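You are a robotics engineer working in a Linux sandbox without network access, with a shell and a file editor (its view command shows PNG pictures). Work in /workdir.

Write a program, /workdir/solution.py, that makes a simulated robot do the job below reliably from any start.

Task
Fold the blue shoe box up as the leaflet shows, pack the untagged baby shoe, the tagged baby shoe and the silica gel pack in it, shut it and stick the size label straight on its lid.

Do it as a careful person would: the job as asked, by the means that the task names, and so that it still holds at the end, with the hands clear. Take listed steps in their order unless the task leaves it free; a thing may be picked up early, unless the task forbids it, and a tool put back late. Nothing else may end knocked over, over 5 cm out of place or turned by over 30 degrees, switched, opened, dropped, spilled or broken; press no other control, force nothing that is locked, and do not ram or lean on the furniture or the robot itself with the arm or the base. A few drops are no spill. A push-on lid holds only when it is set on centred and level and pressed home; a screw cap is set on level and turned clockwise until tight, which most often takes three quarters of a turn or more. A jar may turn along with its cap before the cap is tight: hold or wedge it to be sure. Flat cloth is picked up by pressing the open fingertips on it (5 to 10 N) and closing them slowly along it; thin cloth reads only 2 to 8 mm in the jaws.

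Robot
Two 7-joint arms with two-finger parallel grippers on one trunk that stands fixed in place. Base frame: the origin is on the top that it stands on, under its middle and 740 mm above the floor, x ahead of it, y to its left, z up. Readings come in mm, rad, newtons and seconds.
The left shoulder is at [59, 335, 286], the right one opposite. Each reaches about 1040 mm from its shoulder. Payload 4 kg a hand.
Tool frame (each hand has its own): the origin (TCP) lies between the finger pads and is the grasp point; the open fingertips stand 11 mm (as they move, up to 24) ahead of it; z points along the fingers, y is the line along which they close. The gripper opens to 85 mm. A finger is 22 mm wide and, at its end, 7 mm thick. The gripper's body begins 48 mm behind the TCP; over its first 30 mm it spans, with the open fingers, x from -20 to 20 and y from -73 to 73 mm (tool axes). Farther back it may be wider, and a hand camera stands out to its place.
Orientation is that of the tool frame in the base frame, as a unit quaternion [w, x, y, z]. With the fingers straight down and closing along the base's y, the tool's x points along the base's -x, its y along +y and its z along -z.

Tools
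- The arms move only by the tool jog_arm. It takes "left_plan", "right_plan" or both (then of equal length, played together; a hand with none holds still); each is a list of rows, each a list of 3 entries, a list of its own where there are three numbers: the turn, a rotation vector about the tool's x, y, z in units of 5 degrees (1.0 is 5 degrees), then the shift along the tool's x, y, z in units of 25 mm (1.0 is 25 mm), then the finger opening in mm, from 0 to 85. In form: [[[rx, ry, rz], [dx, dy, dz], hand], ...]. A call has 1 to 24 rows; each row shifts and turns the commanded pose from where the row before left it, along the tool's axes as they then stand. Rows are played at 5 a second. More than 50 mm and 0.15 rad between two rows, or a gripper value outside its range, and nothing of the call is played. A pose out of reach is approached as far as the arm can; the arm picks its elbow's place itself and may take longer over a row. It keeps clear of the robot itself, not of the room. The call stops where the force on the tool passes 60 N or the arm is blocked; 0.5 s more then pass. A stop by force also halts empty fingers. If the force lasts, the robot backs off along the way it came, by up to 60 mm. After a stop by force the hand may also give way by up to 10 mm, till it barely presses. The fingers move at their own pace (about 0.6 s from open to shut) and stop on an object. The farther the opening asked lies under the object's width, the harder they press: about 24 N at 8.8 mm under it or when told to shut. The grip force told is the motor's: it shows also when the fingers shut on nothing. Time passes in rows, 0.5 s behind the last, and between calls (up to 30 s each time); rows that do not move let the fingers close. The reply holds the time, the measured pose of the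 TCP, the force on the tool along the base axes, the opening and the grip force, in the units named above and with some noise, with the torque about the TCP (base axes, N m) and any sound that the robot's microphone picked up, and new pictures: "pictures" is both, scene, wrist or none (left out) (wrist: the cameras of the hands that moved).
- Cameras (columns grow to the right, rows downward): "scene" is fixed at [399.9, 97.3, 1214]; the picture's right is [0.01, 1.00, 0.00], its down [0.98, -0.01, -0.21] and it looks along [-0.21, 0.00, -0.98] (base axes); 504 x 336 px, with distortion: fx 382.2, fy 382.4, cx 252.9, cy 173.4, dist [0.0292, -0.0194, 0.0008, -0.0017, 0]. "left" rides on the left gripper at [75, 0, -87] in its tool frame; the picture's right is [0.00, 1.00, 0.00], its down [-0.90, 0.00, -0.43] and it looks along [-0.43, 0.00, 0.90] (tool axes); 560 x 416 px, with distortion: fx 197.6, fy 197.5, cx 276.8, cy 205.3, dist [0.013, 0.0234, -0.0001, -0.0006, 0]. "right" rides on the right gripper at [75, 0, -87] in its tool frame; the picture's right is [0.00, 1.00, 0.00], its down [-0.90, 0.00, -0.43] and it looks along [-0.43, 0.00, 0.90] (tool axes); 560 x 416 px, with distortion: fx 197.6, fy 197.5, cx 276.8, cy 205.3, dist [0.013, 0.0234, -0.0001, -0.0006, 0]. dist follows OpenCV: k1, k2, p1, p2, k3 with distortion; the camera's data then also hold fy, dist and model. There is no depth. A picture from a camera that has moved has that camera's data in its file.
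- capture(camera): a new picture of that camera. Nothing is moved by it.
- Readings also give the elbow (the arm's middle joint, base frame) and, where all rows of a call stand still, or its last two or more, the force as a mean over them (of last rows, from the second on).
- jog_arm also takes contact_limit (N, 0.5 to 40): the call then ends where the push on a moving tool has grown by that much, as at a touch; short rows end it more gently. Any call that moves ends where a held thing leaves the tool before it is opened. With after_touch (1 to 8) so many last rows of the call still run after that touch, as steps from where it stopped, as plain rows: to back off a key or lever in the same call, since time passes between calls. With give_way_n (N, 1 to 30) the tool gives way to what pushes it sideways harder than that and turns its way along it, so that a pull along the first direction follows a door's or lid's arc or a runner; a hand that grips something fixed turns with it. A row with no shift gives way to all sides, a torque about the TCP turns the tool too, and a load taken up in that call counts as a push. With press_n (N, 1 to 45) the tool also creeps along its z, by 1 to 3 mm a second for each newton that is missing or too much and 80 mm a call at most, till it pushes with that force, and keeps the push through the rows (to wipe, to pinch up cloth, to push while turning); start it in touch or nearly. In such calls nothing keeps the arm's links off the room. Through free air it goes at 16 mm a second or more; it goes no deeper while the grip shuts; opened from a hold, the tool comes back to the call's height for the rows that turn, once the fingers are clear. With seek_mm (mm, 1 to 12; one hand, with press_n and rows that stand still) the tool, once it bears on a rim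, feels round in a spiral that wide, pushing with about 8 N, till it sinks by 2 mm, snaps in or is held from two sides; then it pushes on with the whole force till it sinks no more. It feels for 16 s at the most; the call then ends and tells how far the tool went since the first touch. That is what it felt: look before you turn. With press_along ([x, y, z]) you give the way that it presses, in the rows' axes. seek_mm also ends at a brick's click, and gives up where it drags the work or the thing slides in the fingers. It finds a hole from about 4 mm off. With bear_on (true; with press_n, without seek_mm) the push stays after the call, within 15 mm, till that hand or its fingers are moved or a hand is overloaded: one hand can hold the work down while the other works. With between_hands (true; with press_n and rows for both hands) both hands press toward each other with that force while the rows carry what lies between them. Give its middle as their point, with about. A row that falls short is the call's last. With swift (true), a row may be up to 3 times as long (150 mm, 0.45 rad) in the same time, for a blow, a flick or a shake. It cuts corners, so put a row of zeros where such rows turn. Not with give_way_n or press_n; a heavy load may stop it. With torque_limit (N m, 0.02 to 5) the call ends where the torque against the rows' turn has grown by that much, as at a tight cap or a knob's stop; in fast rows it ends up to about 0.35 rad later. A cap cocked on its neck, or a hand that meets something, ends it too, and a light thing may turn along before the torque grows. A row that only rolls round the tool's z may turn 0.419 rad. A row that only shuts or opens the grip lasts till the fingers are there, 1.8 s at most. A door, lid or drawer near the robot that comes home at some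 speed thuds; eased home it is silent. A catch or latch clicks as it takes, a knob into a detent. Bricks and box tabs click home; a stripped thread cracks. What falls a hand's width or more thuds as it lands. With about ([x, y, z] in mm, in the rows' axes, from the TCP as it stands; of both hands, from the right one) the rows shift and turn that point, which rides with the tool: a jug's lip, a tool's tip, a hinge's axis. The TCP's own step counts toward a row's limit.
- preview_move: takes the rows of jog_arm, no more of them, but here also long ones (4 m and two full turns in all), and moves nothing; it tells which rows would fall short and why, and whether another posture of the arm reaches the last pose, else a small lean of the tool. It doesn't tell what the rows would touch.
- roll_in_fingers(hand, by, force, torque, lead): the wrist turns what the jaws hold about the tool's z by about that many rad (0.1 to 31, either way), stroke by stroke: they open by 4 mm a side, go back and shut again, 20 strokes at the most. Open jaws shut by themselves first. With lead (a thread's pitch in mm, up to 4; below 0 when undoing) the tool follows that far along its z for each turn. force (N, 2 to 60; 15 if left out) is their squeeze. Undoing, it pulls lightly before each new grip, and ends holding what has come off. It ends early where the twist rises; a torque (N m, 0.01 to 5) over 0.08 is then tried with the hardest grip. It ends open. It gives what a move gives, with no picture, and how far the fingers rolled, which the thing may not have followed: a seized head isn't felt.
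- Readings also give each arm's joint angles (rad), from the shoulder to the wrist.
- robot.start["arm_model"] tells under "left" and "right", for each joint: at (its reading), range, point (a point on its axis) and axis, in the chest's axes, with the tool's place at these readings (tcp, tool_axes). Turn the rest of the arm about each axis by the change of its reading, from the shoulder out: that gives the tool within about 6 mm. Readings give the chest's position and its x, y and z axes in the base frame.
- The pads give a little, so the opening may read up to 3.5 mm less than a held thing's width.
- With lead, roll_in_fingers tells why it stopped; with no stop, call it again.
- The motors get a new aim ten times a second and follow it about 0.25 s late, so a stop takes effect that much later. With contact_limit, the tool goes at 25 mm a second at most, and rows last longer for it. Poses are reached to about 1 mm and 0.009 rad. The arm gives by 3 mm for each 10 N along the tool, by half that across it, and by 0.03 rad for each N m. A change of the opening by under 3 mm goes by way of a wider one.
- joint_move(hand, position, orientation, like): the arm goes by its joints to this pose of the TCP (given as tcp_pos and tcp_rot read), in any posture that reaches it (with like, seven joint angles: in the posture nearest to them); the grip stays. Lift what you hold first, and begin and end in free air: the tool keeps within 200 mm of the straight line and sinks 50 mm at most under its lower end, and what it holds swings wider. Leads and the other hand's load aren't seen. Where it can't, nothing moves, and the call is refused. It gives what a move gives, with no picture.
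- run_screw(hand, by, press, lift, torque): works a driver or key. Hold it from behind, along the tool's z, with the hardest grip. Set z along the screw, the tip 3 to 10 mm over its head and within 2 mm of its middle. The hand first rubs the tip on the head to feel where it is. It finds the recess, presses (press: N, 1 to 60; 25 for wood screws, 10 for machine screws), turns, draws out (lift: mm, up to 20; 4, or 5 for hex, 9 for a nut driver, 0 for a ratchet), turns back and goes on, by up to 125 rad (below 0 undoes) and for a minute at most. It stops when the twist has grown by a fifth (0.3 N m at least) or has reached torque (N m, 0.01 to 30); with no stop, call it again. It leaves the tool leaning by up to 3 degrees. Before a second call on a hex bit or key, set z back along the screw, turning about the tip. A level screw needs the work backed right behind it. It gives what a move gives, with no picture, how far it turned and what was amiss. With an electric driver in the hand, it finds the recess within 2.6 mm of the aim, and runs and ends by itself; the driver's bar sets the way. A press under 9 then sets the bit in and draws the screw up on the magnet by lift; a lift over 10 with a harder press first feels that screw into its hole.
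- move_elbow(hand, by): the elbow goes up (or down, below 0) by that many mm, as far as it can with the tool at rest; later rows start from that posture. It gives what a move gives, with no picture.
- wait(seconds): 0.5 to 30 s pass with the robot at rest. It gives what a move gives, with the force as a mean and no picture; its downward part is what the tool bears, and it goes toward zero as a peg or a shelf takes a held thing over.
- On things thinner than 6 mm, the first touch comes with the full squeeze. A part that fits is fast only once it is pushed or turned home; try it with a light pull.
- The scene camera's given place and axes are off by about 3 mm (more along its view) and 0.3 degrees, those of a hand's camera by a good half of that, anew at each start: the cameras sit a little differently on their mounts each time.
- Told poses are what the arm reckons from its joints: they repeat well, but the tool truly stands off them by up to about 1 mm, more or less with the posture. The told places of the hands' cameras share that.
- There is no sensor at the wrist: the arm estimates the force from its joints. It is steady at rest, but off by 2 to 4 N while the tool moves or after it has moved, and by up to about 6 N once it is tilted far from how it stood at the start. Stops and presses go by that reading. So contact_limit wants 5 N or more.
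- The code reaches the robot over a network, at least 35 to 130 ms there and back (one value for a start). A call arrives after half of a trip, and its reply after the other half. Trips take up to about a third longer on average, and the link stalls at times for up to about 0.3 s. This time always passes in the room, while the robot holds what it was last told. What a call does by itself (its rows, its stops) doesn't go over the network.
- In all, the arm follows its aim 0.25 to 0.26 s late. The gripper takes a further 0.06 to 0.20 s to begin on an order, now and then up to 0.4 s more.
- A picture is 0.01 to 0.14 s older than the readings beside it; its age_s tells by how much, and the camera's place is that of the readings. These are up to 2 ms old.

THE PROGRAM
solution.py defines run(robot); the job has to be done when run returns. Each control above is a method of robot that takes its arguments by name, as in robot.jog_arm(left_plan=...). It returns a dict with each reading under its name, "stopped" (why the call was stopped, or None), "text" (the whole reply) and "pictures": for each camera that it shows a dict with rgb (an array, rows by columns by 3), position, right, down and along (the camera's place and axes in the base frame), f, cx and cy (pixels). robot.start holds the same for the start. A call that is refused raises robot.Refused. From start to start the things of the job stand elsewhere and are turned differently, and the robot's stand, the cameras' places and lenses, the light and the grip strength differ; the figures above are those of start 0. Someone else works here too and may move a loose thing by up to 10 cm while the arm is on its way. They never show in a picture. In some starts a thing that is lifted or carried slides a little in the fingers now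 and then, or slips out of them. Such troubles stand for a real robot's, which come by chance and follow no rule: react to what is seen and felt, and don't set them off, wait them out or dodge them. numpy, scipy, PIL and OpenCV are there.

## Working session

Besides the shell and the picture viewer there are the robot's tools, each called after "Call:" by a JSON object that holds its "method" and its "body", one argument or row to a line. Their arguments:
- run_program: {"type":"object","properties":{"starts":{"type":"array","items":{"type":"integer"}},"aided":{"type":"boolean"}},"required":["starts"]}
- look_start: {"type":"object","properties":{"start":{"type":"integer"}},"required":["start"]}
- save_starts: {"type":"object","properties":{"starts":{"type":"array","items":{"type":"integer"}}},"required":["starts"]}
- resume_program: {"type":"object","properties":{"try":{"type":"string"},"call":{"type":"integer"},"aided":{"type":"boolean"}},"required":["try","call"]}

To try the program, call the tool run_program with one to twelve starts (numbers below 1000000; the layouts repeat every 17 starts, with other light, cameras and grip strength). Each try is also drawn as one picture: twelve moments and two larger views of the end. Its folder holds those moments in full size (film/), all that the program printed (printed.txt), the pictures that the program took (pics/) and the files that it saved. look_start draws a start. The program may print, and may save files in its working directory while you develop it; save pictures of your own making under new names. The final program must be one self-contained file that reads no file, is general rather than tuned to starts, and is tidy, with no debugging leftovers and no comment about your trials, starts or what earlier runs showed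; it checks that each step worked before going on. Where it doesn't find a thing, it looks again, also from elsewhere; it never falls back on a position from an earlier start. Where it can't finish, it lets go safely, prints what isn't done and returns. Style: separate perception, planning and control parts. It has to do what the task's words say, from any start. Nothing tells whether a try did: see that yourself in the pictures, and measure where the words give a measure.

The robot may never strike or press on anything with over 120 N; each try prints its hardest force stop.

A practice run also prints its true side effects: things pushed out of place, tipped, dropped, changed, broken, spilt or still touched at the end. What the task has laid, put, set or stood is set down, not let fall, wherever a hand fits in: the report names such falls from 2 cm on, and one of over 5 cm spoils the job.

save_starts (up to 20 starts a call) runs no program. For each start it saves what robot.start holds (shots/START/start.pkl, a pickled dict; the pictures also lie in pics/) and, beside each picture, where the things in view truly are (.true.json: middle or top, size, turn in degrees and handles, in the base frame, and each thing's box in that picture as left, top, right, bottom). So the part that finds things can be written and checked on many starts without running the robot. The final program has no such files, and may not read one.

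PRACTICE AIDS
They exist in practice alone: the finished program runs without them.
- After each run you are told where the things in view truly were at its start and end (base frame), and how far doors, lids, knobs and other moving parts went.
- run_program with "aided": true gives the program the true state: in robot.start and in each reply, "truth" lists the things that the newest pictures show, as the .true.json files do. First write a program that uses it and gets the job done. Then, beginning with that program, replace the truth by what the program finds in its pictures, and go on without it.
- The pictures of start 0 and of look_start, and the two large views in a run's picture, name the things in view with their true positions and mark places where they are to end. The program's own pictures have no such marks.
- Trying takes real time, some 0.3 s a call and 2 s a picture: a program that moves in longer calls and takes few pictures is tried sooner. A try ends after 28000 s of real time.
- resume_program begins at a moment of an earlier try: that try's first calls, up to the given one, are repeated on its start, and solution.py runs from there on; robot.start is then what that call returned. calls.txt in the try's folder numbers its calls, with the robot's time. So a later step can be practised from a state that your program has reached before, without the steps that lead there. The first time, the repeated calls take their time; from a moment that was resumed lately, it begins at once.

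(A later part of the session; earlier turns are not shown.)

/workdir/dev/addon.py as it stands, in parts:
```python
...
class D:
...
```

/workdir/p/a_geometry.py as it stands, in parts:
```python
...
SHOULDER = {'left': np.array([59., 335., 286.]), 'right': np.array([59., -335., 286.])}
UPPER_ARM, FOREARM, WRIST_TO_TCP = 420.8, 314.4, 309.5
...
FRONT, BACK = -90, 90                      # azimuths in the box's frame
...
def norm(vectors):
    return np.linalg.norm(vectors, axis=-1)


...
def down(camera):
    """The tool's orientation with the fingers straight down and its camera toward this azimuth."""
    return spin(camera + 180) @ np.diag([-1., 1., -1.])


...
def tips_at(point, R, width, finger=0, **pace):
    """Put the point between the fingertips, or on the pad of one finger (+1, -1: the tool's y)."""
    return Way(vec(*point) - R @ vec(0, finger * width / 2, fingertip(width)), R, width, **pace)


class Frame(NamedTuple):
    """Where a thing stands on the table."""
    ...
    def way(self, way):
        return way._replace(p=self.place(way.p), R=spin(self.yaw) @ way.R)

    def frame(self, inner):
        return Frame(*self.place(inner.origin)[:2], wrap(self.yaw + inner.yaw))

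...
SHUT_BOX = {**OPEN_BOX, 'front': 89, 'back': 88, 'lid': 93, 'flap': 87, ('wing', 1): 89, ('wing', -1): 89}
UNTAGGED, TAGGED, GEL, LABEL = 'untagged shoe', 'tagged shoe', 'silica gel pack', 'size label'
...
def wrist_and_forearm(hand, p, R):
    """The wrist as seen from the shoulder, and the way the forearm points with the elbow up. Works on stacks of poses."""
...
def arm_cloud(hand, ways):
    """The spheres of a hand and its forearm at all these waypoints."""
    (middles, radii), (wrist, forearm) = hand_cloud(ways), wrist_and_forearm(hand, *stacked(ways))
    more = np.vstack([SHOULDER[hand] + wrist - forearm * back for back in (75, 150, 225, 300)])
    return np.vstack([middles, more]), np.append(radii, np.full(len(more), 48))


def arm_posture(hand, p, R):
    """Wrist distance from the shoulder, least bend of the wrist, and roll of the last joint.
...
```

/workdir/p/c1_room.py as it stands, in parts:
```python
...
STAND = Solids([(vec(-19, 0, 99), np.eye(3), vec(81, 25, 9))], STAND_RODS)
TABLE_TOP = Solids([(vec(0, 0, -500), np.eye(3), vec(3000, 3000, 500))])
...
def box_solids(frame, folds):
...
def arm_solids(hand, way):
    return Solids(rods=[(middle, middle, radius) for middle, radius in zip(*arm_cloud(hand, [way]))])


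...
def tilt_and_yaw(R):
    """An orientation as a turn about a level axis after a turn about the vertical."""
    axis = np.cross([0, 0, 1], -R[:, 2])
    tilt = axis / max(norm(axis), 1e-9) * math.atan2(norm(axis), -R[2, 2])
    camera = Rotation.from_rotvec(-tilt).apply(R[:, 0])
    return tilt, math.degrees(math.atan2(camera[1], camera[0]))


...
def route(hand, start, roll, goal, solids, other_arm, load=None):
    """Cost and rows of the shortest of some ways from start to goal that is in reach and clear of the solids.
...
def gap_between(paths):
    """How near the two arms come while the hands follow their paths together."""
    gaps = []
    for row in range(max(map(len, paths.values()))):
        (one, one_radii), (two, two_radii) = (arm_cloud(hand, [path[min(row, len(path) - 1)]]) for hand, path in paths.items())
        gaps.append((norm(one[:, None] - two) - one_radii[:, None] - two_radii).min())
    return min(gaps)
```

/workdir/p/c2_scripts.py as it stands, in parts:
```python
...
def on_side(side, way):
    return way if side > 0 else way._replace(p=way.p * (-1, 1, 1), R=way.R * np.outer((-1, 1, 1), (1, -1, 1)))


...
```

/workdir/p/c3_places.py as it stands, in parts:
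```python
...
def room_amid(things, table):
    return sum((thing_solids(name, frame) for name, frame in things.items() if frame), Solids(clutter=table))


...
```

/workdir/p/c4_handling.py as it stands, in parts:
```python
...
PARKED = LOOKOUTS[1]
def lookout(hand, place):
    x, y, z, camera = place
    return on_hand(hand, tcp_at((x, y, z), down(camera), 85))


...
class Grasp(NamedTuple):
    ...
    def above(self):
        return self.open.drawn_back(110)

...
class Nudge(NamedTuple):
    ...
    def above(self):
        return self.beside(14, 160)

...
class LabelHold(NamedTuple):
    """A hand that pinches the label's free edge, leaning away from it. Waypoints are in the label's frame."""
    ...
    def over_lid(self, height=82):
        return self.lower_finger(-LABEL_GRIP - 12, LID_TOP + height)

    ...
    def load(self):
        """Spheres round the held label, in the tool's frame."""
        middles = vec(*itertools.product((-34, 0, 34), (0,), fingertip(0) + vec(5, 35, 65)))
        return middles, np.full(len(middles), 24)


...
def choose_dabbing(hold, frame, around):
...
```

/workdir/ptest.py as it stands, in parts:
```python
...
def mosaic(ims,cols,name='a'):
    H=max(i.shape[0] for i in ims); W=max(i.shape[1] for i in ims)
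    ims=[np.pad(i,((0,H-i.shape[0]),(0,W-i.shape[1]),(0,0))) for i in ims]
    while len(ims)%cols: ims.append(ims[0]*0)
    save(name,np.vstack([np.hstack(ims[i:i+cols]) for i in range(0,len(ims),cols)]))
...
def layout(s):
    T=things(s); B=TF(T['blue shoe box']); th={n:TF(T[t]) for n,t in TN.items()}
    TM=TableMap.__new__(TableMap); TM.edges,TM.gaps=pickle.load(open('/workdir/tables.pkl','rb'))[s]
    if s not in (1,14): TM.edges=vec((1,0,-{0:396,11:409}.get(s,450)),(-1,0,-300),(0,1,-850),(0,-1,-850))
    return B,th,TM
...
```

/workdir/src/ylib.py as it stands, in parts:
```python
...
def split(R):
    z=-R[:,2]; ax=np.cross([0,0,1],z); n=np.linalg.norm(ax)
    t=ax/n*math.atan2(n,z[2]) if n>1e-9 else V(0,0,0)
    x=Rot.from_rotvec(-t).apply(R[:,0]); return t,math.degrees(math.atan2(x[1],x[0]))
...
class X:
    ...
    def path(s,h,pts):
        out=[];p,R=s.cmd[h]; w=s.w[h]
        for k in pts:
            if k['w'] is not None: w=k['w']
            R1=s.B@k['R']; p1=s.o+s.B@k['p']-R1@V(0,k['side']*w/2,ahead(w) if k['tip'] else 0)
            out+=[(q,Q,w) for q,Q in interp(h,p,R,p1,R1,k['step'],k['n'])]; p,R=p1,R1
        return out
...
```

```bash
cd /workdir/runs; for s in 30 37; do echo "--- $s"; sed -n '/== 10/,$p' 062_start$s/log.txt | grep -v "carrying\|peel_label" | tail -14 | cut -c1-330; done; echo --- 28; sed -n '/== 1 /,$p' 062_start28/log.txt | cut -c1-260 | tail -30
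```

```text
--- 30
 280 t565 come_to> 1 l [290. 117. 163.] r76 r [ 330. -560.  330.] r-5
  NEAR#101 size label q0.73 n108 [ 0.3 -0.8 -0. ] [-1.8  0.7  0.8]
  PLAN choose_label_hold (LabelHold(hand='left', camera=0, tilt=45), LabelHold(hand='left', camera=0, tilt=35), Frame(x=np.float64(20.0), y=np.float64(5.684341886080802e-14), yaw=np.float64(0.0))) 0s
   ! 336 ['right hand out of reach, approached as far as the arm can: row 2 (row 2: the arm would meet the other arm; short by 16.0 mm and 0.105 rad)']
 336 t647 stick_label> 31 r [ 289. -124.  306.] r67
 337 t649 stick_label> 6 l [ 328. -100.  178.] r123
   ! 338 ['right hand out of reach, approached as far as the arm can: row 1 (row 1: the arm would meet the other arm; short by 16.0 mm and 0.087 rad)']
 338 t650 stick_label> 5 r [ 285. -119.  304.] r67
 343 t658 stick_label> 4 l [ 328. -100.  178.] r122
   ! 345 ['right hand out of reach, approached as far as the arm can: row 4 (row 4: the arm would meet the other arm; short by 10.0 mm and 0.07 rad)']
 345 t665 stick_label> 38 r [ 299. -136.  441.] r87
  TROUBLE OutOfReach('a pose was out of reach of the right hand') ['label', 'stick_label', 'travel', '_travel', '<lambda>', '_', 'play']
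  state#102 {'ri': 96, 'rfe': 90, 'li': 95, 'flap': 86, 'lid': 93, 'rt': 84, 'ro': 90, 'lo': 90, 'rw': 89, 'lt': 85, 'front': 89, 'back': 88}
 349 t672 let_go 13 l e[ 0.6  1.4 -0.3] F[-1. -1. -2.] w54.0 r130
--- 37
  NEAR#81 size label q0.80 n126 [ 0.5 -1.   0.1] [-0.8  0.7  0.4]
  PLAN choose_label_hold (LabelHold(hand='left', camera=0, tilt=45), LabelHold(hand='left', camera=0, tilt=35), Frame(x=np.float64(19.99999999999997), y=np.float64(0.0), yaw=np.float64(0.0))) 0s
 308 t660 stick_label> 7 l [330. -99. 178.] r114
   ! 310 ['right hand out of reach, approached as far as the arm can: row 2 (row 2: the arm would meet the other arm; short by 4.0 mm and 0.017 rad)']
 310 t667 stick_label> 38 r [ 316. -162.  440.] r85
 311 t667 stick_label> 1 l [330. -99. 178.] r114
   ! 312 ['right hand out of reach, approached as far as the arm can: row 6 (row 6: the arm would meet the other arm; short by 30.0 mm and 0.087 rad)']
 312 t669 stick_label> 8 r [ 226. -149.  312.] r96
 317 t680 stick_label> 4 l [330. -99. 178.] r120
   ! 319 ['right hand out of reach, approached as far as the arm can: row 4 (row 4: the arm would meet the other arm; short by 19.0 mm and 0.122 rad)']
 319 t687 stick_label> 38 r [ 306. -142.  439.] r87
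  TROUBLE OutOfReach('a pose was out of reach of the right hand') ['label', 'stick_label', 'travel', '_travel', '<lambda>', '_', 'play']
  state#82 {'lt': 84, 'back': 87, 'li': 96, 'rfe': 90, 'front': 89, 'rw': 89, 'lo': 90, 'flap': 84, 'lid': 95, 'ri': 95, 'ro': 90, 'rt': 85}
 323 t694 let_go 14 l e[ 0.  -0.1 -1. ] F[0. 2. 0.] w54.0 r129
--- 28
   ! 23 ['left hand out of reach, approached as far as the arm can: row 24 (row 24: the arm would meet the other arm; short by 31.0 mm and 0.0 rad)']
 23 t70 push_blank 24 l e[0. 0. 0.] F[-2. -2. -1.] w0.0 r69 r e[0. 0. 0.] F[-0.  1.  1.] w0.0 r-70
  TROUBLE OutOfReach('a pose was out of reach of the left hand') ['place_blank', 'push_blank', 'move', '<lambda>', '_', 'play']
  state#15 {}
   ! 27 ['left hand out of reach, approached as far as the arm can: row 7 (row 7: the arm would meet the other arm; short by 12.0 mm and 0.0 rad)']
 27 t74 let_go 13 l e[0. 0. 0.] F[-1. -2. -2.] w52.8 r90
 28 t81 let_go 13 r e[0.9 0.7 1. ] F[-0.  1.  0.] w52.8 r-63
  PLAN choose_place (-1, array([ 370., -175.,   90.])) 2s
  PLAN pushers [('left', array([-70. , 105. ,  21.1])), ('right', array([140. ,  10. ,  21.1]))] 0s
 29 t85 push_blank> 4 l [ 139. -216.  134.] r84 r [319. -72. 134.] r-89
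 30 t87 push_blank 6 l e[-0.4  0.6  5.3] F[ 3. -2. 13.] w0.0 r89 r e[0.2 0.  5.6] F[-2.  0. 13.] w0.0 r-98
   ! 31 ['left hand out of reach, approached as far as the arm can: row 24 (row 24: the arm would meet the other arm; short by 21.0 mm and 0.0 rad)']
 31 t93 push_blank 24 l e[0. 0. 0.] F[-1. -2.  1.] w0.0 r85 r e[0. 0. 0.] F[ 0.  1. -0.] w0.0 r-76
  TROUBLE OutOfReach('a pose was out of reach of the left hand') ['place_blank', 'push_blank', 'move', '<lambda>', '_', 'play']
  state#18 {}
   ! 35 ['left hand out of reach, approached as far as the arm can: row 4 (row 4: the arm would meet the other arm; short by 5.0 mm and 0.0 rad)']
 35 t95 let_go 13 l e[0. 0. 0.] F[-0. -3.  0.] w52.8 r85
 36 t101 let_go 13 r e[-0.  -0.9  0.3] F[ 0.  1. -0.] w52.8 r-67
  PLAN choose_place (-1, array([ 370., -175.,   90.])) 1s
  PLAN pushers [('left', array([-70. , 105. ,  21.1])), ('right', array([140. ,  10. ,  21.1]))] 0s
 37 t105 push_blank> 4 l [ 139. -216.  134.] r78 r [319. -72. 134.] r-90
 38 t107 push_blank 6 l e[0.1 0.1 5.3] F[ 2. -1. 10.] w0.0 r82 r e[-0.1  0.6  5.6] F[-4. -0. 15.] w0.0 r-99
   ! 39 ['left hand out of reach, approached as far as the arm can: row 24 (row 24: the arm would meet the other arm; short by 20.0 mm and 0.0 rad)']
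   ! 40 ['left hand out of reach, approached as far as the arm can: row 1 (row 1: the arm would meet the other arm; short by 20.0 mm and 0.0 rad)']
 40 t113 push_blank 24 l e[0. 0. 0.] F[-4. -2. -3.] w0.0 r85 r e[0. 0. 0.] F[-0.  1.  0.] w0.0 r-76
  TROUBLE OutOfReach('a pose was out of reach of the left hand') ['place', 'with_retries', 'place_blank', 'push_blank', 'move', '<lambda>', '_', 'play']
  state#21 {}
   ! 44 ['left hand out of reach, approached as far as the arm can: row 4 (row 4: the arm would meet the other arm; short by 3.0 mm and 0.0 rad)']
 44 t115 let_go 13 l e[0. 0. 0.] F[-1. -1. -2.] w52.8 r84
 45 t122 let_go 13 r e[ 0.   0.4 -0.3] F[ 1.  1. -0.] w52.8 r-62
```

```bash
cd /workdir/runs; grep -h "choose_label_hold" 062_start*/log.txt | sed 's/np.float64//g' | cut -c1-170 | awk 'NR%2==0' | head -12; grep -c "meet" 062_start*/log.txt | tr '\n' ' '; for s in 43 49 22; do echo "--- $s"; sed -n '/== 10/,$p' 062_start$s/log.txt | grep "stick_label\|meet\|choose_place" | head -5 | cut -c1-200; done; ls 062_start30 062_start30/film; tail -22 062_start30/calls.txt | cut -c1-150
```

```text
  PLAN choose_label_hold (LabelHold(hand='left', camera=0, tilt=45), LabelHold(hand='left', camera=0, tilt=45), Frame(x=(20.0), y=(1.4210854715202004e-14), yaw=(0.0))) 0s
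  PLAN choose_label_hold (LabelHold(hand='left', camera=0, tilt=45), LabelHold(hand='left', camera=0, tilt=45), Frame(x=(19.999999999999943), y=(0.0), yaw=(0.0))) 0s
  PLAN choose_label_hold (LabelHold(hand='left', camera=0, tilt=35), LabelHold(hand='left', camera=0, tilt=35), Frame(x=(20.0), y=(0.0), yaw=(0.0))) 0s
  PLAN choose_label_hold (LabelHold(hand='left', camera=0, tilt=45), LabelHold(hand='left', camera=0, tilt=35), Frame(x=(20.0), y=(5.684341886080802e-14), yaw=(0.0))) 0s
  PLAN choose_label_hold (LabelHold(hand='left', camera=0, tilt=45), LabelHold(hand='left', camera=0, tilt=35), Frame(x=(20.0), y=(5.684341886080802e-14), yaw=(0.0))) 0s
  PLAN choose_label_hold (LabelHold(hand='left', camera=0, tilt=45), LabelHold(hand='left', camera=0, tilt=35), Frame(x=(19.99999999999997), y=(0.0), yaw=(0.0))) 0s
  PLAN choose_label_hold (LabelHold(hand='left', camera=0, tilt=45), LabelHold(hand='left', camera=0, tilt=45), Frame(x=(20.0), y=(0.0), yaw=(0.0))) 0s
  PLAN choose_label_hold (LabelHold(hand='left', camera=0, tilt=45), LabelHold(hand='left', camera=0, tilt=55), Frame(x=(20.0), y=(1.4210854715202004e-14), yaw=(0.0))) 0s
062_start18/log.txt:1 062_start22/log.txt:0 062_start23/log.txt:0 062_start25/log.txt:2 062_start27/log.txt:0 062_start28/log.txt:7 062_start29/log.txt:0 062_start30/log.txt:3 062_start31/log.txt:4 062_start37/log.txt:3 062_start43/log.txt:2 062_start49/log.txt:0 --- 43
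 288 t584 stick_label> 6 l [330. -97. 175.] r117
   ! 290 ['right hand out of reach, approached as far as the arm can: row 5 (row 5: the arm would meet the other arm; short by 12.0 mm and 0.087 rad)']
 290 t591 stick_label> 39 r [ 295. -135.  438.] r75
 291 t592 stick_label> 1 l [330. -97. 175.] r117
   ! 292 ['right hand out of reach, approached as far as the arm can: row 1 (row 1: the arm would meet the other arm; short by 35.0 mm and 0.122 rad)']
--- 49
 276 t580 stick_label> 14 l [ 331. -208.  172.] r144 r [ 310. -319.  257.] r-105
  LOOK#77 stick_label moved[ 0.6 -0.4 -0.3] err[0.  1.6 0.2](old) q0.97 n325 0.4s front=89/89 back=88/87 lid=93/95 flap=87/84 rfe=90/- rbe=89/- rw=89/89 ro=91/90 rt=90/84 ri=90/96 lfe=90/- lbe=90/- lw
 282 t588 stick_label 25 l e[ 1.2 -0.2 -1.2] F[ 1.  2. -1.] w0.4 r138
 283 t590 stick_label 11 r e[ 1.1 -0.6  2.8] F[ 1. -1.  9.] w0.0 r-89
 285 t597 stick_label 25 l e[ 1.3 -0.2  0.1] F[ 1.  3. -4.] w8.4 r142
--- 22
 319 t670 stick_label> 32 r [220. 265. 258.] r91
 320 t676 stick_label> 9 l [354. 241. 175.] r102
  LOOK#89 stick_label moved[ 0.5 -1.4  0.2] err[ 0.5 -1.9 -0.4] q0.99 n399 0.5s front=90/89 back=87/87 lid=89/95 flap=87/85 rfe=89/- rbe=89/90 rw=89/88 ro=89/90 rt=90/87 ri=90/93 lfe=90/- lbe=90/90 lw
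 326 t684 stick_label 28 l e[-0.3  0.4  0.9] F[ 3. -0.  3.] w0.4 r118
 327 t687 stick_label 11 r e[ 0.6 -1.2  5.1] F[-1. -1.  5.] w0.0 r85
062_start30:
calls.txt
film
film.png
log.txt
looks.z
pics
printed.txt
solution.py
state0.z
state1.z
state10.z
state2.z
state3.z
state4.z
state5.z
state6.z
state7.z
state8.z
state9.z

062_start30/film:
00_0s.png
01_32s.png
02_60s.png
03_108s.png
04_161s.png
05_207s.png
06_291s.png
07_353s.png
08_438s.png
09_558s.png
10_620s.png
11_672s.png
327 630.5 s jog_arm
328 632.0 s wait
329 632.8 s jog_arm
330 634.4 s wait
331 635.1 s jog_arm
332 636.7 s wait
333 637.4 s jog_arm
334 638.2 s jog_arm
335 645.9 s jog_arm
336 646.8 s jog_arm
337 648.8 s jog_arm
338 649.6 s jog_arm
339 650.9 s jog_arm
340 651.7 s jog_arm
341 656.4 s joint_move
342 658.5 s jog_arm
343 663.8 s jog_arm
344 665.2 s jog_arm
345 665.2 s capture
346 665.4 s capture
347 665.5 s capture
348 671.7 s jog_arm
```

```bash
cd /workdir; cat > /tmp/d.py <<'E'
import sys; sys.path.insert(0,"/workdir")
from rp import *
B,th,TM=layout(13); box=Frame(296,-124,99); around=room_amid({LABEL:th[LABEL]},TM)+STAND+box_solids(box,SHUT_BOX)
hold=LabelHold('left',0,35); frame=box.frame(Frame(20,0,0))
d=choose_dabbing(hold,frame,around); L=frame.way(hold.over_lid()); R=frame.way(d.above()._replace(width=85))
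print(np.degrees(tilt_and_yaw(d.R)[0]),tilt_and_yaw(d.R)[1],L.p,R.p,gap_between({'left':[L],'right':[R]}))
for h,w in (('left',L),('right',R)):
    wr,f=wrist_and_forearm(h,w.p,w.R); print(h,'wrist',SHOULDER[h]+wr,'elbow',SHOULDER[h]+wr-f*FOREARM)
(a,ra),(b,rb)=arm_cloud('left',[L]),arm_cloud('right',[R]); D=norm(a[:,None]-b)-ra[:,None]-rb; i,j=np.unravel_index(D.argmin(),D.shape); print(i,j,a[i],b[j])
ims=[cv2.imread(f'/workdir/runs/062_start{s}/film/{f}')[...,::-1] for s,f in ((30,'11_672s.png'),)]
import glob
ims+=[cv2.imread(f)[...,::-1] for f in sorted(glob.glob('/workdir/runs/062_start30/pics/*.png'),key=lambda f:int(os.path.basename(f).split('_')[0]))[-3:]]
mosaic(ims,2)
E
python3 /tmp/d.py
```

```text
[-12.5   21.65   0.  ] 90.0 [327.29 -98.8  177.77] [202.11 -54.09 258.71] 90.36269232181685
left wrist [502.62 -71.02 431.3 ] elbow [292.25 121.52 563.65]
right wrist [119.8   47.56 539.21] elbow [  76.63 -224.07  691.53]
16 13 [326.81 -98.87 253.8 ] [207.22 -96.55 274.3 ]
```

View /workdir/v/a.png

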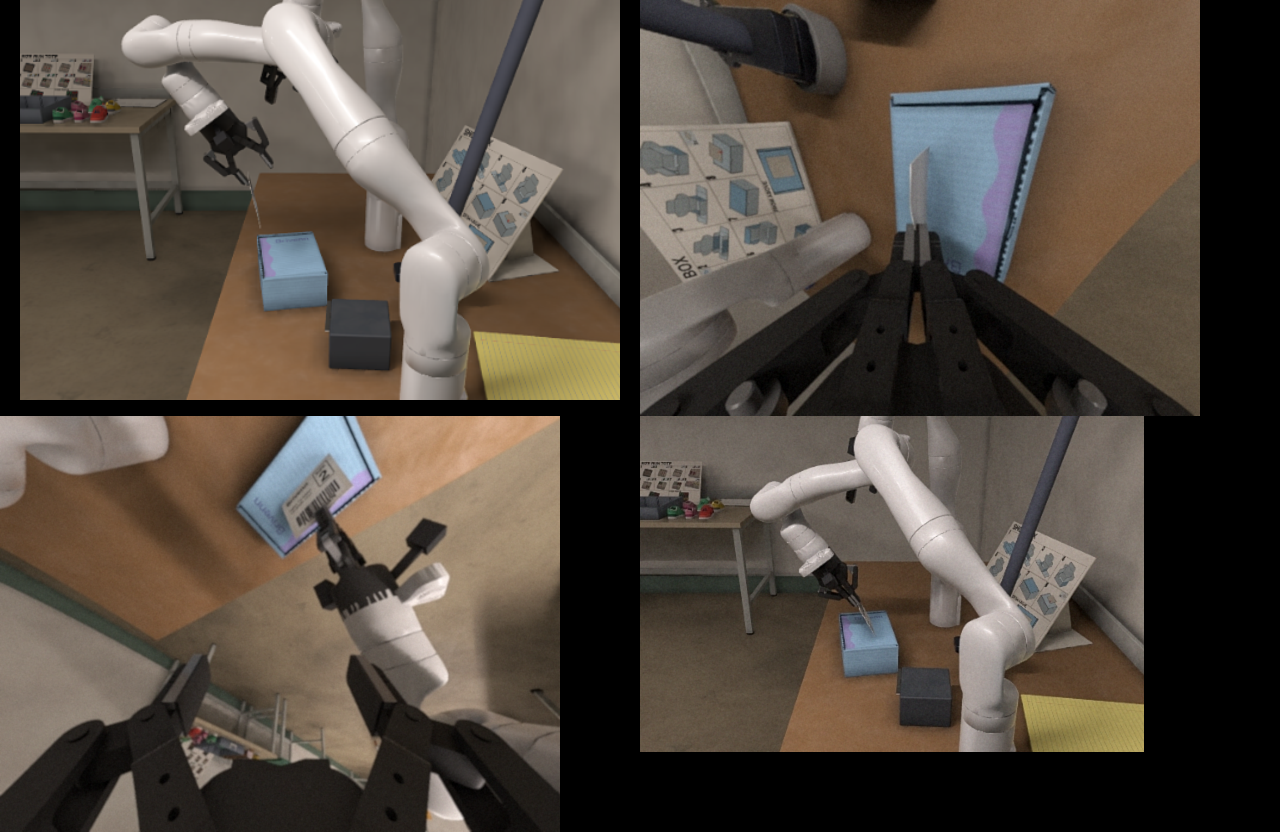

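```bash
cd /workdir; cat > /tmp/d.py <<'E'
import sys; sys.path.insert(0,"/workdir")
from rp import *
def links(h,w):
    wr,f=wrist_and_forearm(h,w.p,w.R); P=[SHOULDER[h],SHOULDER[h]+wr-f*FOREARM,SHOULDER[h]+wr,w.p-w.R[:,2]*100]
    return [np.linspace(a,b,20) for a,b in zip(P,P[1:])]
def dist(L,R): return np.array([[norm(a[:,None]-b).min() for b in links('right',R)] for a in links('left',L)]).round().astype(int).tolist(), round(gap_between({'left':[L],'right':[R]}))
B,th,TM=layout(13); box=Frame(296,-124,99); around=room_amid({LABEL:th[LABEL]},TM)+STAND+box_solids(box,SHUT_BOX)
hold=LabelHold('left',0,35); frame=box.frame(Frame(20,0,0))
d=choose_dabbing(hold,frame,around); L=frame.way(hold.over_lid()); R=frame.way(d.above()._replace(width=85))
print('roll',arm_posture('left',L.p,L.R)[2])
c,path=route('right',lookout('right',PARKED),-5,R,around+TABLE_TOP,arm_solids('left',L)); print(c,len(path))
for w in path[-18::2]: print(w.p.round(),round(arm_posture('right',w.p,w.R)[2]),*dist(L,w))
print('28')
for b in (Frame(263,-201,63),Frame(330,-185,80),Frame(370,-175,90)):
    R0=down(FRONT); L=b.way(on_side(-1,tips_at((70,105,0),R0,0))); R=b.way(tips_at((140,10,0),R0,0)); print(L.p.round(),R.p.round(),*dist(L,R))
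E
python3 /tmp/d.py; cd runs; grep -B2 -A1 meet 062_start25/log.txt 062_start18/log.txt | cut -c1-220; sed -n '/== 1 /,$p' 062_start31/log.txt | grep -v "PLAN choose\|state" | sed 's/np.float64//g;s/array//g' | cut -c1-200 | tail -42
```

```text
roll 135.21049486345424
56.23881061336175 38
[ 352. -242.  440.] 66 [[526, 349, 332], [506, 328, 240], [408, 383, 248]] 105
[ 340. -210.  440.] 74 [[522, 314, 295], [502, 303, 220], [408, 382, 237]] 93
[ 325. -177.  440.] 81 [[514, 281, 258], [495, 278, 201], [408, 386, 235]] 74
[ 305. -143.  440.] 89 [[503, 253, 223], [487, 253, 186], [408, 400, 242]] 62
[ 278. -110.  440.] 97 [[490, 234, 194], [477, 234, 176], [408, 422, 262]] 66
[244. -80. 440.] 104 [[475, 230, 178], [465, 230, 175], [408, 454, 292]] 77
[202. -54. 440.] 112 [[460, 245, 182], [454, 245, 182], [407, 488, 331]] 83
[202. -54. 367.] 108 [[457, 206, 178], [452, 206, 181], [407, 454, 292]] 89
[202. -54. 295.] 104 [[440, 181, 175], [438, 188, 185], [406, 417, 253]] 91
28
[ 138. -216.   24.] [318. -72.  24.] [[220, 209, 310], [90, 159, 214], [90, 214, 230]] 64
[ 214. -236.   24.] [344. -45.  24.] [[193, 173, 278], [105, 120, 198], [118, 206, 230]] 28
[ 265. -245.   24.] [360. -35.  24.] [[183, 153, 256], [119, 98, 185], [153, 205, 230]] 9
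062_start25/log.txt-  PLAN pushers [('left', array([-140. ,   10. ,   21.1])), ('right', array([ 60. , 200. ,  21.1]))] 0s
062_start25/log.txt- 20 t49 push_blank> 22 r [ 40. 172. 134.] r-89
062_start25/log.txt:   ! 21 ['left hand out of reach, approached as far as the arm can: row 12 (row 12: the arm would meet the other arm; short by 41.0 mm and 0.017 rad)']
062_start25/log.txt- 21 t53 push_blank> 14 l [308. 115. 149.] r23
062_start25/log.txt- 22 t54 push_blank> 1 r [ 40. 172. 134.] r-89
062_start25/log.txt:   ! 23 ['left hand out of reach, approached as far as the arm can: row 3 (row 3: the arm would meet the other arm; short by 39.0 mm and 0.0 rad)']
062_start25/log.txt- 23 t56 push_blank> 3 l [280.  39. 139.] r50
--
062_start18/log.txt-  TROUBLE Trouble('the edge of a panel could not be lifted') ['fold_front_wall', 'lift_edge']
062_start18/log.txt-  state#25 {}
062_start18/log.txt:   ! 71 ['left hand out of reach, approached as far as the arm can: row 12 (row 12: the arm would meet the other arm; short by 6.0 mm and 0.0 rad)']
062_start18/log.txt- 71 t138 let_go 14 l e[0. 0. 0.] F[-0.  1.  0.] w53.2 r87
  SEE#39 size label True (([ 187.1, -117.6, -126.1]), ([ 1.8,  0.2, -1.1])) ([188.0, -116.0, 75.0], -125.0, 0)
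  PLAN pushers [('left', ([-60. , 200. ,  21.1])), ('right', ([140. ,  10. ,  21.1]))] 0s
 80 t196 push_blank> 25 l [443. 177. 134.] r96 r [180.  93. 134.] r45
 81 t198 push_blank 6 l e[-0.3  1.6  7.2] F[-1. -3. 15.] w0.0 r103 r e[-2.4  0.5  5.6] F[1. 1. 9.] w0.0 r36
 83 t205 push_blank 26 l e[0.4 1.4 1.6] F[ 1.  1. -2.] w0.0 r86 r e[-1.5  1.2  2.3] F[-0. -0.  0.] w0.0 r43
  LOOK#40 push_blank moved[-5.6 -2.4 -0.1] err[1.  0.4 0.1] q0.94 n429 0.4s 
  PLAN pushers [('left', ([-60. , 200. ,  21.1])), ('right', ([ 70. , 105. ,  21.1]))] 0s
 86 t207 push_blank> 4 l [418. 250. 134.] r89 r [272. 182. 134.] r57
 87 t209 push_blank 6 l e[0.5 2.6 6.9] F[ 1. -4. 16.] w0.0 r96 r e[-1.6  2.5  5.9] F[2. 0. 7.] w0.0 r53
 89 t215 push_blank 26 l e[0.6 1.2 1.6] F[ 1.  1. -1.] w0.0 r74 r e[-1.4  1.9  2.4] F[-0. -1.  0.] w0.0 r24
  LOOK#42 push_blank moved[43.2  7.4 12.3] err[-0.   0.5 -0.4] q0.93 n515 0.4s 
  PLAN pushers [('left', ([-60. , 200. ,  21.1])), ('right', ([ 70. , 105. ,  21.1]))] 0s
 92 t217 push_blank> 3 l [387. 209. 134.] r87 r [230. 171. 134.] r42
 93 t219 push_blank 6 l e[0.2 1.6 6.8] F[ 2. -2. 14.] w0.0 r98 r e[-1.7  1.5  5.9] F[2. 1. 8.] w0.0 r37
 94 t224 push_blank 24 l e[0.6 1.6 1.8] F[-0.  1. -0.] w0.0 r74 r e[-2.1  1.8  2.6] F[-0. -1.  0.] w0.0 r22
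  LOOK#44 push_blank moved[31.1  5.4  9.6] err[ 0.1  0.8 -0.2] q0.93 n502 0.4s 
  PLAN pushers [('left', ([-60. , 200. ,  21.1])), ('right', ([ 70. , 105. ,  21.1]))] 0s
 97 t229 push_blank> 14 l [377. 195. 134.] r161 r [217. 179. 134.] r34
 98 t231 push_blank 6 l e[-0.1  1.2  6.7] F[ 1. -1. 13.] w0.0 r154 r e[-2.4  1.4  5.7] F[3. 2. 8.] w0.0 r30
   ! 99 ['right hand out of reach, approached as far as the arm can: row 18 (row 18: the arm would meet the other arm; short by 12.0 mm and 0.0 rad)']
 99 t237 push_blank 24 l e[0. 0. 0.] F[-6. -2. 14.] w0.0 r151 r e[0. 0. 0.] F[-1. -0. -0.] w0.0 r-5
  TROUBLE OutOfReach('a pose was out of reach of the left hand') ['turn_blank', 'push_blank', 'move', '<lambda>', '_', 'play']
 103 t244 let_go 13 l e[ 2.3 -0.9 -5.1] F[ 0.  1. -2.] w52.7 r143
   ! 104 ['right hand out of reach, approached as far as the arm can: row 11 (row 11: the arm would meet the other arm; short by 20.0 mm and 0.0 rad)']
 104 t248 let_go 13 r e[0. 0. 0.] F[-0.  1.  0.] w52.7 r-2
  PLAN pushers [('left', ([-60. , 200. ,  21.1])), ('right', ([ 70. , 105. ,  21.1]))] 0s
 105 t250 push_blank> 4 l [377. 195. 134.] r159 r [217. 179. 134.] r15
 106 t252 push_blank 6 l e[ 2.9 -1.7  6.6] F[ 2. -5. 32.] w0.0 r151 r e[ 0.4 -0.   5.7] F[ 2.  1. 11.] w0.0 r10
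   ! 107 ['stopped in row 13 (left hand): the force on the tool passed its limit at 60 N (the readings are from after the stop); the commanded pose is now the measured one']
 107 t255 push_blank 24 l e[0. 0. 0.] F[0. 1. 3.] w0.0 r144 r e[0. 0. 0.] F[-1.  0.  1.] w0.0 r-6
  TROUBLE Blocked('a hand was blocked') ['turn_blank', 'push_blank', 'move', '<lambda>', '_', 'play']
 111 t262 let_go 13 l e[-0.5 -0.3 -0.1] F[ 1.  0. -2.] w53.1 r143
 112 t268 let_go 14 r e[ 0.5 -1.3  0.5] F[-0. -1. -1.] w53.1 r-1
  PLAN pushers [('left', ([-60. , 200. ,  21.1])), ('right', ([ 70. , 105. ,  21.1]))] 0s
 113 t270 push_blank> 3 l [377. 195. 134.] r152 r [217. 179. 134.] r16
 114 t272 push_blank 6 l e[-0.3 -1.   6.6] F[ 2. -2. 19.] w0.0 r152 r e[ 0.4 -1.   5.8] F[ 3.  2. 13.] w0.0 r11
   ! 115 ['right hand out of reach, approached as far as the arm can: row 18 (row 18: the arm would meet the other arm; short by 32.0 mm and 0.0 rad)']
 115 t276 push_blank 24 l e[0. 0. 0.] F[-7.  0. 15.] w0.0 r144 r e[0. 0. 0.] F[ 0. -1. -0.] w0.0 r-6
  TROUBLE OutOfReach('a pose was out of reach of the left hand') ['place', 'make_room', 'with_retries', 'turn_blank', 'push_blank', 'move', '<lambda>', '_', 'play']
 119 t284 let_go 13 l e[ 2.5 -1.3 -7.1] F[ 1.  1. -2.] w52.7 r139
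   ! 120 ['right hand out of reach, approached as far as the arm can: row 12 (row 12: the arm would meet the other arm; short by 20.0 mm and 0.0 rad)']
 120 t289 let_go 13 r e[0. 0. 0.] F[-1. -0. -1.] w52.7 r-2
```

```bash
cd /workdir/runs; grep -l "preview" */solution.py | head -3; grep -h -i "would fall short\|preview" */printed.txt */log.txt 2>/dev/null | head -3 | cut -c1-400; sed -n '/== 1 /,$p' 062_start18/log.txt | sed 's/np.float64//g;s/array//g' | grep -v "PLAN pushers\|state" | cut -c1-170 | sed -n '14,48p'
```

```text
003_start14/solution.py
009_start12/solution.py
009_start7/solution.py
right hand would fall short: row 1, 2 (row 1: the arm would meet the other arm; short by 91.0 mm and 0.0 rad; another posture of the arm reaches the last pose)
PV [400, -80, 130] left hand would fall short: row 1 (row 1: the arm would meet the other arm; short by 45.0 mm and 0.0 rad; no clear posture reaches the last pose from here; it does with the tool turned by [-0.192, -0.192, 0.0] rad about the base axes) ['stopped', 'left hand would fall short', 'pictures'] 0.52
PV [400, -80, 130] left hand would fall short: row 1 (row 1: the arm would meet the other arm; short by 46.0 mm and 0.0 rad; no clear posture reaches the last pose from here; it does with the tool turned by [-0.192, -0.192, 0.0] rad about the base axes) ['stopped', 'left hand would fall short', 'pictures'] 0.53
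 29 t72 set_down 8 r e[-0.2  0.3 -0.3] F[-1.  0. -1.] w7.5 r128
 30 t74 set_down 9 r e[-0.1  0.6 -0.8] F[ 0. -2. -0.] w18.5 r130
  PLAN choose_place (-1, ([ 475., -175.,  120.])) 3s
 31 t82 push_blank> 15 l [361. -17. 134.] r96 r [ 587. -183.  134.] r35
 32 t84 push_blank 6 l e[-0.2 -0.2  5.7] F[ 2. -0. 11.] w0.0 r92 r e[ 0.3 -0.3  5.5] F[ 1.  0. 12.] w0.0 r34
 33 t89 push_blank 22 l e[0.3 0.2 1. ] F[-1.  0.  1.] w0.0 r83 r e[-0.4  0.1 -0.8] F[-1. -1. -1.] w0.0 r30
  LOOK#17 push_blank moved[-7.7  4.1  1. ] err[ 0.1  0.6 -0.3] q0.94 n392 0.3s 
 36 t90 push_blank> 1 l [375. -45. 134.] r88 r [ 568. -248.  134.] r33
 37 t92 push_blank 6 l e[-0.   0.   5.4] F[ 3.  0. 11.] w0.0 r86 r e[-0.4 -0.2  5.4] F[ 3. -0. 12.] w0.0 r32
 38 t97 push_blank 18 l e[-0.1 -0.4  0.8] F[-1.  0. -0.] w0.0 r76 r e[-0.2  0.1 -0.4] F[-1. -1. -1.] w0.0 r27
  LOOK#19 push_blank moved[-4.6  3.7  0.9] err[0.5 0.5 0.3] q0.96 n419 0.5s 
 41 t99 push_blank> 1 l [388. -62. 134.] r80 r [ 546. -293.  134.] r30
 42 t101 push_blank 6 l e[ 0.2 -0.4  5.6] F[ 3.  1. 11.] w0.0 r79 r e[0.  0.2 5.4] F[ 2.  2. 12.] w0.0 r29
 43 t103 push_blank 9 l e[ 0.  -0.4  1.2] F[-1.  1.  0.] w0.0 r76 r e[-0.4  0.2 -0.4] F[ 1. -1. -0.] w0.0 r27
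  LOOK#21 push_blank moved[-0.7  1.8  1.1] err[-0.6  0.5  0.2] q0.95 n421 0.4s 
== 2 fold up the front and back walls call 45 t103
 46 t107 fold_front_wall> 12 r [ 604. -147.  143.] r-66 l [ 440. -164.  133.] r86
  LOOK#23 fold_front_wall moved[0.3 0.3 0. ] err[-0.3  0.7  0.3] q0.96 n502 0.3s front?=-1/0 
 49 t110 fold_front_wall 7 l e[-1.  -0.3  8.7] F[ 4.  1. 13.] w0.0 r87
 50 t112 lift_edge 10 r e[-1.2 -3.9  0.4] F[-3. -7.  0.] w56.8 r-63
 51 t113 lift_edge 1 r e[-1.3 -4.8  0.5] F[-3. -8.  1.] w56.8 r-63
 52 t115 lift_edge 6 r e[ 0.2  0.2 -1.1] F[ 1. -3. -1.] w55.2 r-63
 53 t116 lift_edge 1 r e[ 0.1  0.3 -1.8] F[ 1. -2.  1.] w55.2 r-64
 54 t118 lift_edge 8 r e[-0.2 -2.1  0.4] F[-1. -5.  4.] w55.6 r-63
 55 t119 lift_edge 2 r e[-0.1 -4.5  0.3] F[ -1. -10.   2.] w56.8 r-63
 56 t120 lift_edge 1 r e[-1.  -4.8  0.8] F[ -2. -10.   2.] w56.8 r-63
 57 t120 lift_edge 1 r e[-1.5 -4.1  0.5] F[-2. -9.  2.] w56.8 r-63
 58 t121 lift_edge 1 r e[-1.2 -4.3  0.9] F[-2. -9.  2.] w56.8 r-62
 59 t123 lift_edge 6 r e[-0.1 -0.2 -0.7] F[-0. -3.  1.] w55.2 r-62
 60 t124 lift_edge 1 r e[ 0.   0.2 -1.7] F[ 1. -2.  0.] w55.2 r-65
 61 t126 lift_edge 8 r e[-0.3 -1.8  0.4] F[ 1. -3.  3.] w55.6 r-63
 62 t127 lift_edge 2 r e[-0.2 -2.5  0.8] F[ 2. -5.  4.] w56.0 r-63
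 63 t128 lift_edge 2 r e[-0.  -2.5  0.6] F[ 0. -6.  3.] w56.0 r-62
 64 t129 lift_edge 2 r e[-1.4 -3.8  0.7] F[-2. -8.  1.] w56.8 r-62
 65 t130 lift_edge 2 r e[-1.5 -3.8  0.7] F[-2. -9.  1.] w56.8 r-62
```

```bash
cd /workdir/runs; sed -n '/== 7 /,$p' 062_start27/log.txt | sed 's/np.float64//g;s/array//g' | cut -c1-200 | head -24; sed -n '/^def find_thing/,/^class TableMap/p' ../p/b2_things.py
```

```text
== 7 pack the tagged shoe call 181 t388
 182 t393 come_to> 22 r [ 252. -682.  166.] r-22 l [330. 560. 330.] r-8
  SEE#64 tagged shoe True (([ 225.2, -662.3,   26.3]), ([0.5, 0.5, 1.3])) ([225.0, -663.0, 31.0], 25.0, 0)
 184 t395 come_to> 1 r [ 253. -682.  166.] r-21 l [330. 560. 330.] r-8
 185 t396 pick_up 2 r e[0.5 0.8 2.6] F[2. 1. 1.] w22.5 r-27
  NEAR#65 tagged shoe q0.87 n97 [ 0.6  0.8 -1.2] [-0.5 -0.5 -1.3]
 187 t399 pick_up 5 r e[0.1 0.8 2.4] F[-1. -0.  1.] w22.5 r-31
 188 t401 pick_up 6 r e[-0.5  1.   2.8] F[ 1.  0. -1.] w7.5 r-28
 189 t407 carry_over_slot 24 r e[0.1 0.3 1.4] F[ 0. -0. -2.] w7.5 r8
  LOOK#66 pack moved[0.4 0.4 0. ] err[ 1.4  1.2 -0.1] q0.90 n206 0.3s front=90/- back=84/- rfe=90/- rbe=90/90 ro=90/90 rt=90/86 ri=90/94 lfe=88/- lbe=90/- lo=90/- lt=93/- li=92/- 
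 192 t408 set_down 2 r e[-0.1 -0.3  1.2] F[1. 1. 0.] w7.5 r6
   ! 193 ['right hand out of reach, approached as far as the arm can: row 4 (row 4: joint 1 at its end (1 is at the shoulder); short by 8.0 mm and 0.0 rad)']
 193 t410 set_down 7 r e[0. 0. 0.] F[ 1.  1. -1.] w7.5 r-12
  TROUBLE OutOfReach('a pose was out of reach of the right hand') ['pack', 'set_down', 'move', '<lambda>', '_', 'play']
  state#68 {'ri': 94, 'ro': 90, 'back': 84, 'rt': 86, 'rbe': 90, 'front': 89}
   ! 197 ['right hand out of reach, approached as far as the arm can: row 1 (row 1: joint 1 at its end (1 is at the shoulder); short by 7.0 mm and 0.0 rad)']
 197 t412 let_go 7 r e[0. 0. 0.] F[ 1.  1. -1.] w7.5 r-12
 198 t418 let_go 13 r e[-0.8 -1.1 -0.3] F[ 0.  0. -1.] w60.3 r-2
 199 t424 come_to> 22 r [ 253. -682.  166.] r-50 l [330. 560. 330.] r-8
  SEE#71 tagged shoe False False ([316.0, -93.0, 34.0], -168.0, 0)
 201 t427 close_view> 10 r [ 225. -662.  166.] r-105 l [330. 560. 330.] r-8
  SEE#72 tagged shoe False False ([316.0, -93.0, 34.0], -168.0, 0)
 203 t432 view_from> 18 l [300. 330. 420.] r6 r [ 300. -330.  420.] r-39
 207 t438 close_view> 9 r [308. -99. 166.] r-73 l [330. 560. 330.] r-8
def find_thing(name, views, hints=()):
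    """Fits that may be this thing, with their scores, the likeliest first. Hints are frames worth trying."""
    if name == GEL:
        seeds, step = [turned_round([middle], 30, 180) for middle in patches(views, 'white', 20, (300, 4000), 2)[:8]], 6
    elif name == LABEL:
        seeds, step = [turned_round([middle], 15) for middle in patches(views, 'white', LABEL_HEIGHT, (2500, 16000))[:5]], 12
    else:
        shifts = list(itertools.product((-30, 0, 30), repeat=2))
        seeds, step = [turned_round(middle + vec(*shifts), 30) for middle in patches(views, 'orange', 30, (400, 24000), 3)[:4]], 10
    fits = [locate(views, thing_model(name), group, step) for group in seeds + [[hint] for hint in hints]]
    return sorted(((found, score_thing(name, found, views)) for found in fits), key=lambda entry: -entry[1] * entry[0].quality ** 0.1)


def likeliest_fold(views, frame, folds, crease, angles):
    """That one of the angles at which the crease makes the box look most like the views."""
    def agreement(angle):
        pieces = box_model({**folds, crease: angle}).placed(frame)[0][1]
        return sum(view.agreement(pieces, 'card') for view in views) - 3 * abs(angle - folds.get(crease, 0))

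    return max(angles, key=agreement)


def front_ear_fold(view, frame, side):
    """A front ear's angle. Its cut edges show their grain even where it stands before other card."""
    grain = cv2.GaussianBlur(np.abs(view.light - cv2.GaussianBlur(view.light, (0, 0), 2)), (0, 0), 1.2)

    def evidence(angles):
        corners = frame.place(panel_outlines({'front': angles[0], ('front ear', side): angles[1]})['front ear', side])
        pixels = view.project(np.vstack([np.linspace(corners[4], corners[3], 12)[2:], np.linspace(corners[3], corners[2], 9)]))
        return (np.minimum(view.sample(grain, pixels), 0.2) * view.sees(pixels)).mean()

    return max(itertools.product(range(74, 97, 2), range(-15, 104, 4)), key=evidence)[1]


def thing_shape(name, frame):
    """Convex pieces that cover a thing generously."""
    return [frame.place(brick(*zip(-vec(*size) / 2 - 10, vec(*size) / 2 + 10)) + middle) for middle, size in thing_blocks(name)]


class TableMap:
```

```bash
cd /workdir; sed -n '/^def state/,/^def run/p' dev/addon.py | head -24; python3 - <<'E'
import pickle,numpy as np
s=pickle.load(open('/workdir/start0/start.pkl','rb')) if __import__('os').path.exists('/workdir/start0/start.pkl') else pickle.load(open('/workdir/shots/0/start.pkl','rb'))
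for h in ('left','right'):
    m=s['arm_model'][h]
    print(h,{k:v for k,v in m.items() if k!='joints'} if isinstance(m,dict) else '')
    for j in (m['joints'] if isinstance(m,dict) else m): print('  ',j)
E
```

```text
def state(job):
    c=job.cell
    return dict(n=D.n,told={h:tuple(w) for h,w in c.arms.told.items()},casts=c.eyes.casts,mounts=c.eyes.mounts,box=c.box and tuple(c.box),folds=c.folds,things={k:tuple(f) for k,f in c.things.items()},packed={k:tuple(f) for k,f in c.packed.items()},
        table=c.table and (c.table.edges,[np.uint8(np.minimum(g,250)) for g in c.table.gaps]),job={k:v for k,v in job.__dict__.items() if k not in('robot','cell')},T=D.T)
def restore(job,d):
    c=job.cell; D.n=d['n']; D.T=d['T']; c.arms.told={h:Way(*w) for h,w in d['told'].items()}; c.eyes.casts.update(d['casts']); c.eyes.mounts.update(d['mounts'])
    c.box=d['box'] and Frame(*d['box']); c.folds=d['folds']; c.things={k:Frame(*f) for k,f in d['things'].items()}; job.__dict__.update(d['job']); c.packed={k:Frame(*f) for k,f in d['packed'].items()}
    if d['table']: c.table=TableMap.__new__(TableMap); c.table.edges=d['table'][0]; c.table.gaps=[g*1. for g in d['table'][1]]
def run(robot):
left {'at': [-0.17418, 0.31538, 0.49602, 1.40726, -0.14905, 1.45648, -2.47505], 'range': [[-3.05433, 3.05433], [-2.19911, 2.19911], [-3.05433, 3.05433], [0.03491, 2.53073], [-3.05433, 3.05433], [-2.04204, 2.04204], [-3.05433, 3.05433]], 'point': [[60.0, 330.0, -128.3], [59.1, 335.3, 0.0], [122.2, 352.9, 200.0], [190.3, 359.2, 399.1], [356.9, 482.2, 374.3], [439.7, 547.1, 362.2], [439.7, 547.0, 194.8]], 'axis': [[0.0, 0.0, -1.0], [-0.1733, 0.9849, 0.0], [0.3055, 0.0538, 0.9507], [-0.5981, 0.7877, 0.1476], [0.7808, 0.6143, -0.1143], [-0.6183, 0.7859, 0.0001], [-0.0003, -0.0002, -1.0]], 'slides': [False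, False, False, False, False, False, False], 'tcp': [439.7, 546.9, 52.7], 'tool_axes': [[-1.0, -0.0001, 0.0003], [-0.0001, 1.0, -0.0002], [-0.0003, -0.0002, -1.0]]}Traceback (most recent call last):
  File "<stdin>", line 6, in <module>
KeyError: 'joints'
```

```bash
cd /workdir/runs; for r in 059 060 061 062; do echo $r $(ls -d ${r}_* | wc -l); cat ${r}_*/log.txt 2>/dev/null | grep -o "row [0-9]*: [a-z][^;]*;" | sed 's/row [0-9]*: //' | sort | uniq -c; done; grep -l "at its end" 06*/log.txt 059*/log.txt; sed -n '/^def wrapped\|^@hook\|def _(s,paths/,+14p' ../dev/addon.py | sed -n '1,5p'; sed -n 36,60p ../dev/addon.py | cut -c1-260
```

```text
059 4
      1 joint 1 at its end (1 is at the shoulder);
060 12
      2 joint 1, 6 at its end (1 is at the shoulder);
      3 the arm would meet the other arm;
061 12
      2 the arm would meet the other arm;
062 12
      4 joint 1 at its end (1 is at the shoulder);
     22 the arm would meet the other arm;
060_start25/log.txt
062_start27/log.txt
062_start31/log.txt
059_start8/log.txt
def wrapm(cls,name):
    def deco(f):
        old=getattr(cls,name); setattr(cls,name,lambda self,*a,**k:f(old,self,*a,**k))
    return deco
@wrapm(Arms,'play')
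def _(old,s,paths,*a,**k):
    who=[f for f in traceback.extract_stack() if f.name not in ('_','<lambda>','play','move','work','hold','_move','_travel','travel','approach','travel_alone','both')][-1]
    trav=any(f.name=='travel' for f in traceback.extract_stack())
    for h,path in paths.items():
        m=reach_margin(h,*stacked(path)); r=np.abs(arm_posture(h,*stacked(path))[2])
        if m.min()<-3 or r.max()>172: LOG('  TIGHT',who.name,'travel'*trav,h,'reach %.0f at %d/%d'%(m.min(),m.argmin(),len(m)),path[m.argmin()].p.round(),vec(*arm_posture(h,path[m.argmin()].p,path[m.argmin()].R)).round(),'roll %.0f at %d'%(r.max(),r.argmax()))
    try: return old(s,paths,*a,**k)
    finally:
        B=spin(D.cell.box.yaw if D.cell.box else 0)
        LOG(' %d t%.0f %s%s %d'%(D.n,D.t,who.name,'>' if trav else '',max(map(len,paths.values()))),*['%s %s'%(h[0],s.told[h].p.round()) +' r%.0f'%s.roll(h) if trav else '%s e%s F%s w%.1f r%.0f'%(h[0],s.lag(h)@B,(s.force(h)@B).round(),s.width(h),s.roll(h)) for
@wrapm(Eyes,'view')
def _(old,s,camera,picture=None):
    v=old(s,camera,picture); c=D.cell
    D.looks.append(dict(camera=camera,index=D.pics if picture is None else 0,call=D.n,cover=[np.float32(p) for p in robot_shape(s.arms,camera)],cast=s.casts.get(camera,0),mounts=dict(s.mounts),
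        box=c.box and tuple(c.box),folds=dict(c.folds),things={k:tuple(f) for k,f in c.things.items()},packed={k:tuple(f) for k,f in c.packed.items()},truth=copy.deepcopy(D.T),angles=true_angles(),way=tuple(s.arms.measured(camera,s.arms.width(camera))) if came
    return v
_fit=fit
def fit(*a,**k):
    D.fit=_fit(*a,**k); return D.fit
@wrapm(Cell,'look_at_box')
```

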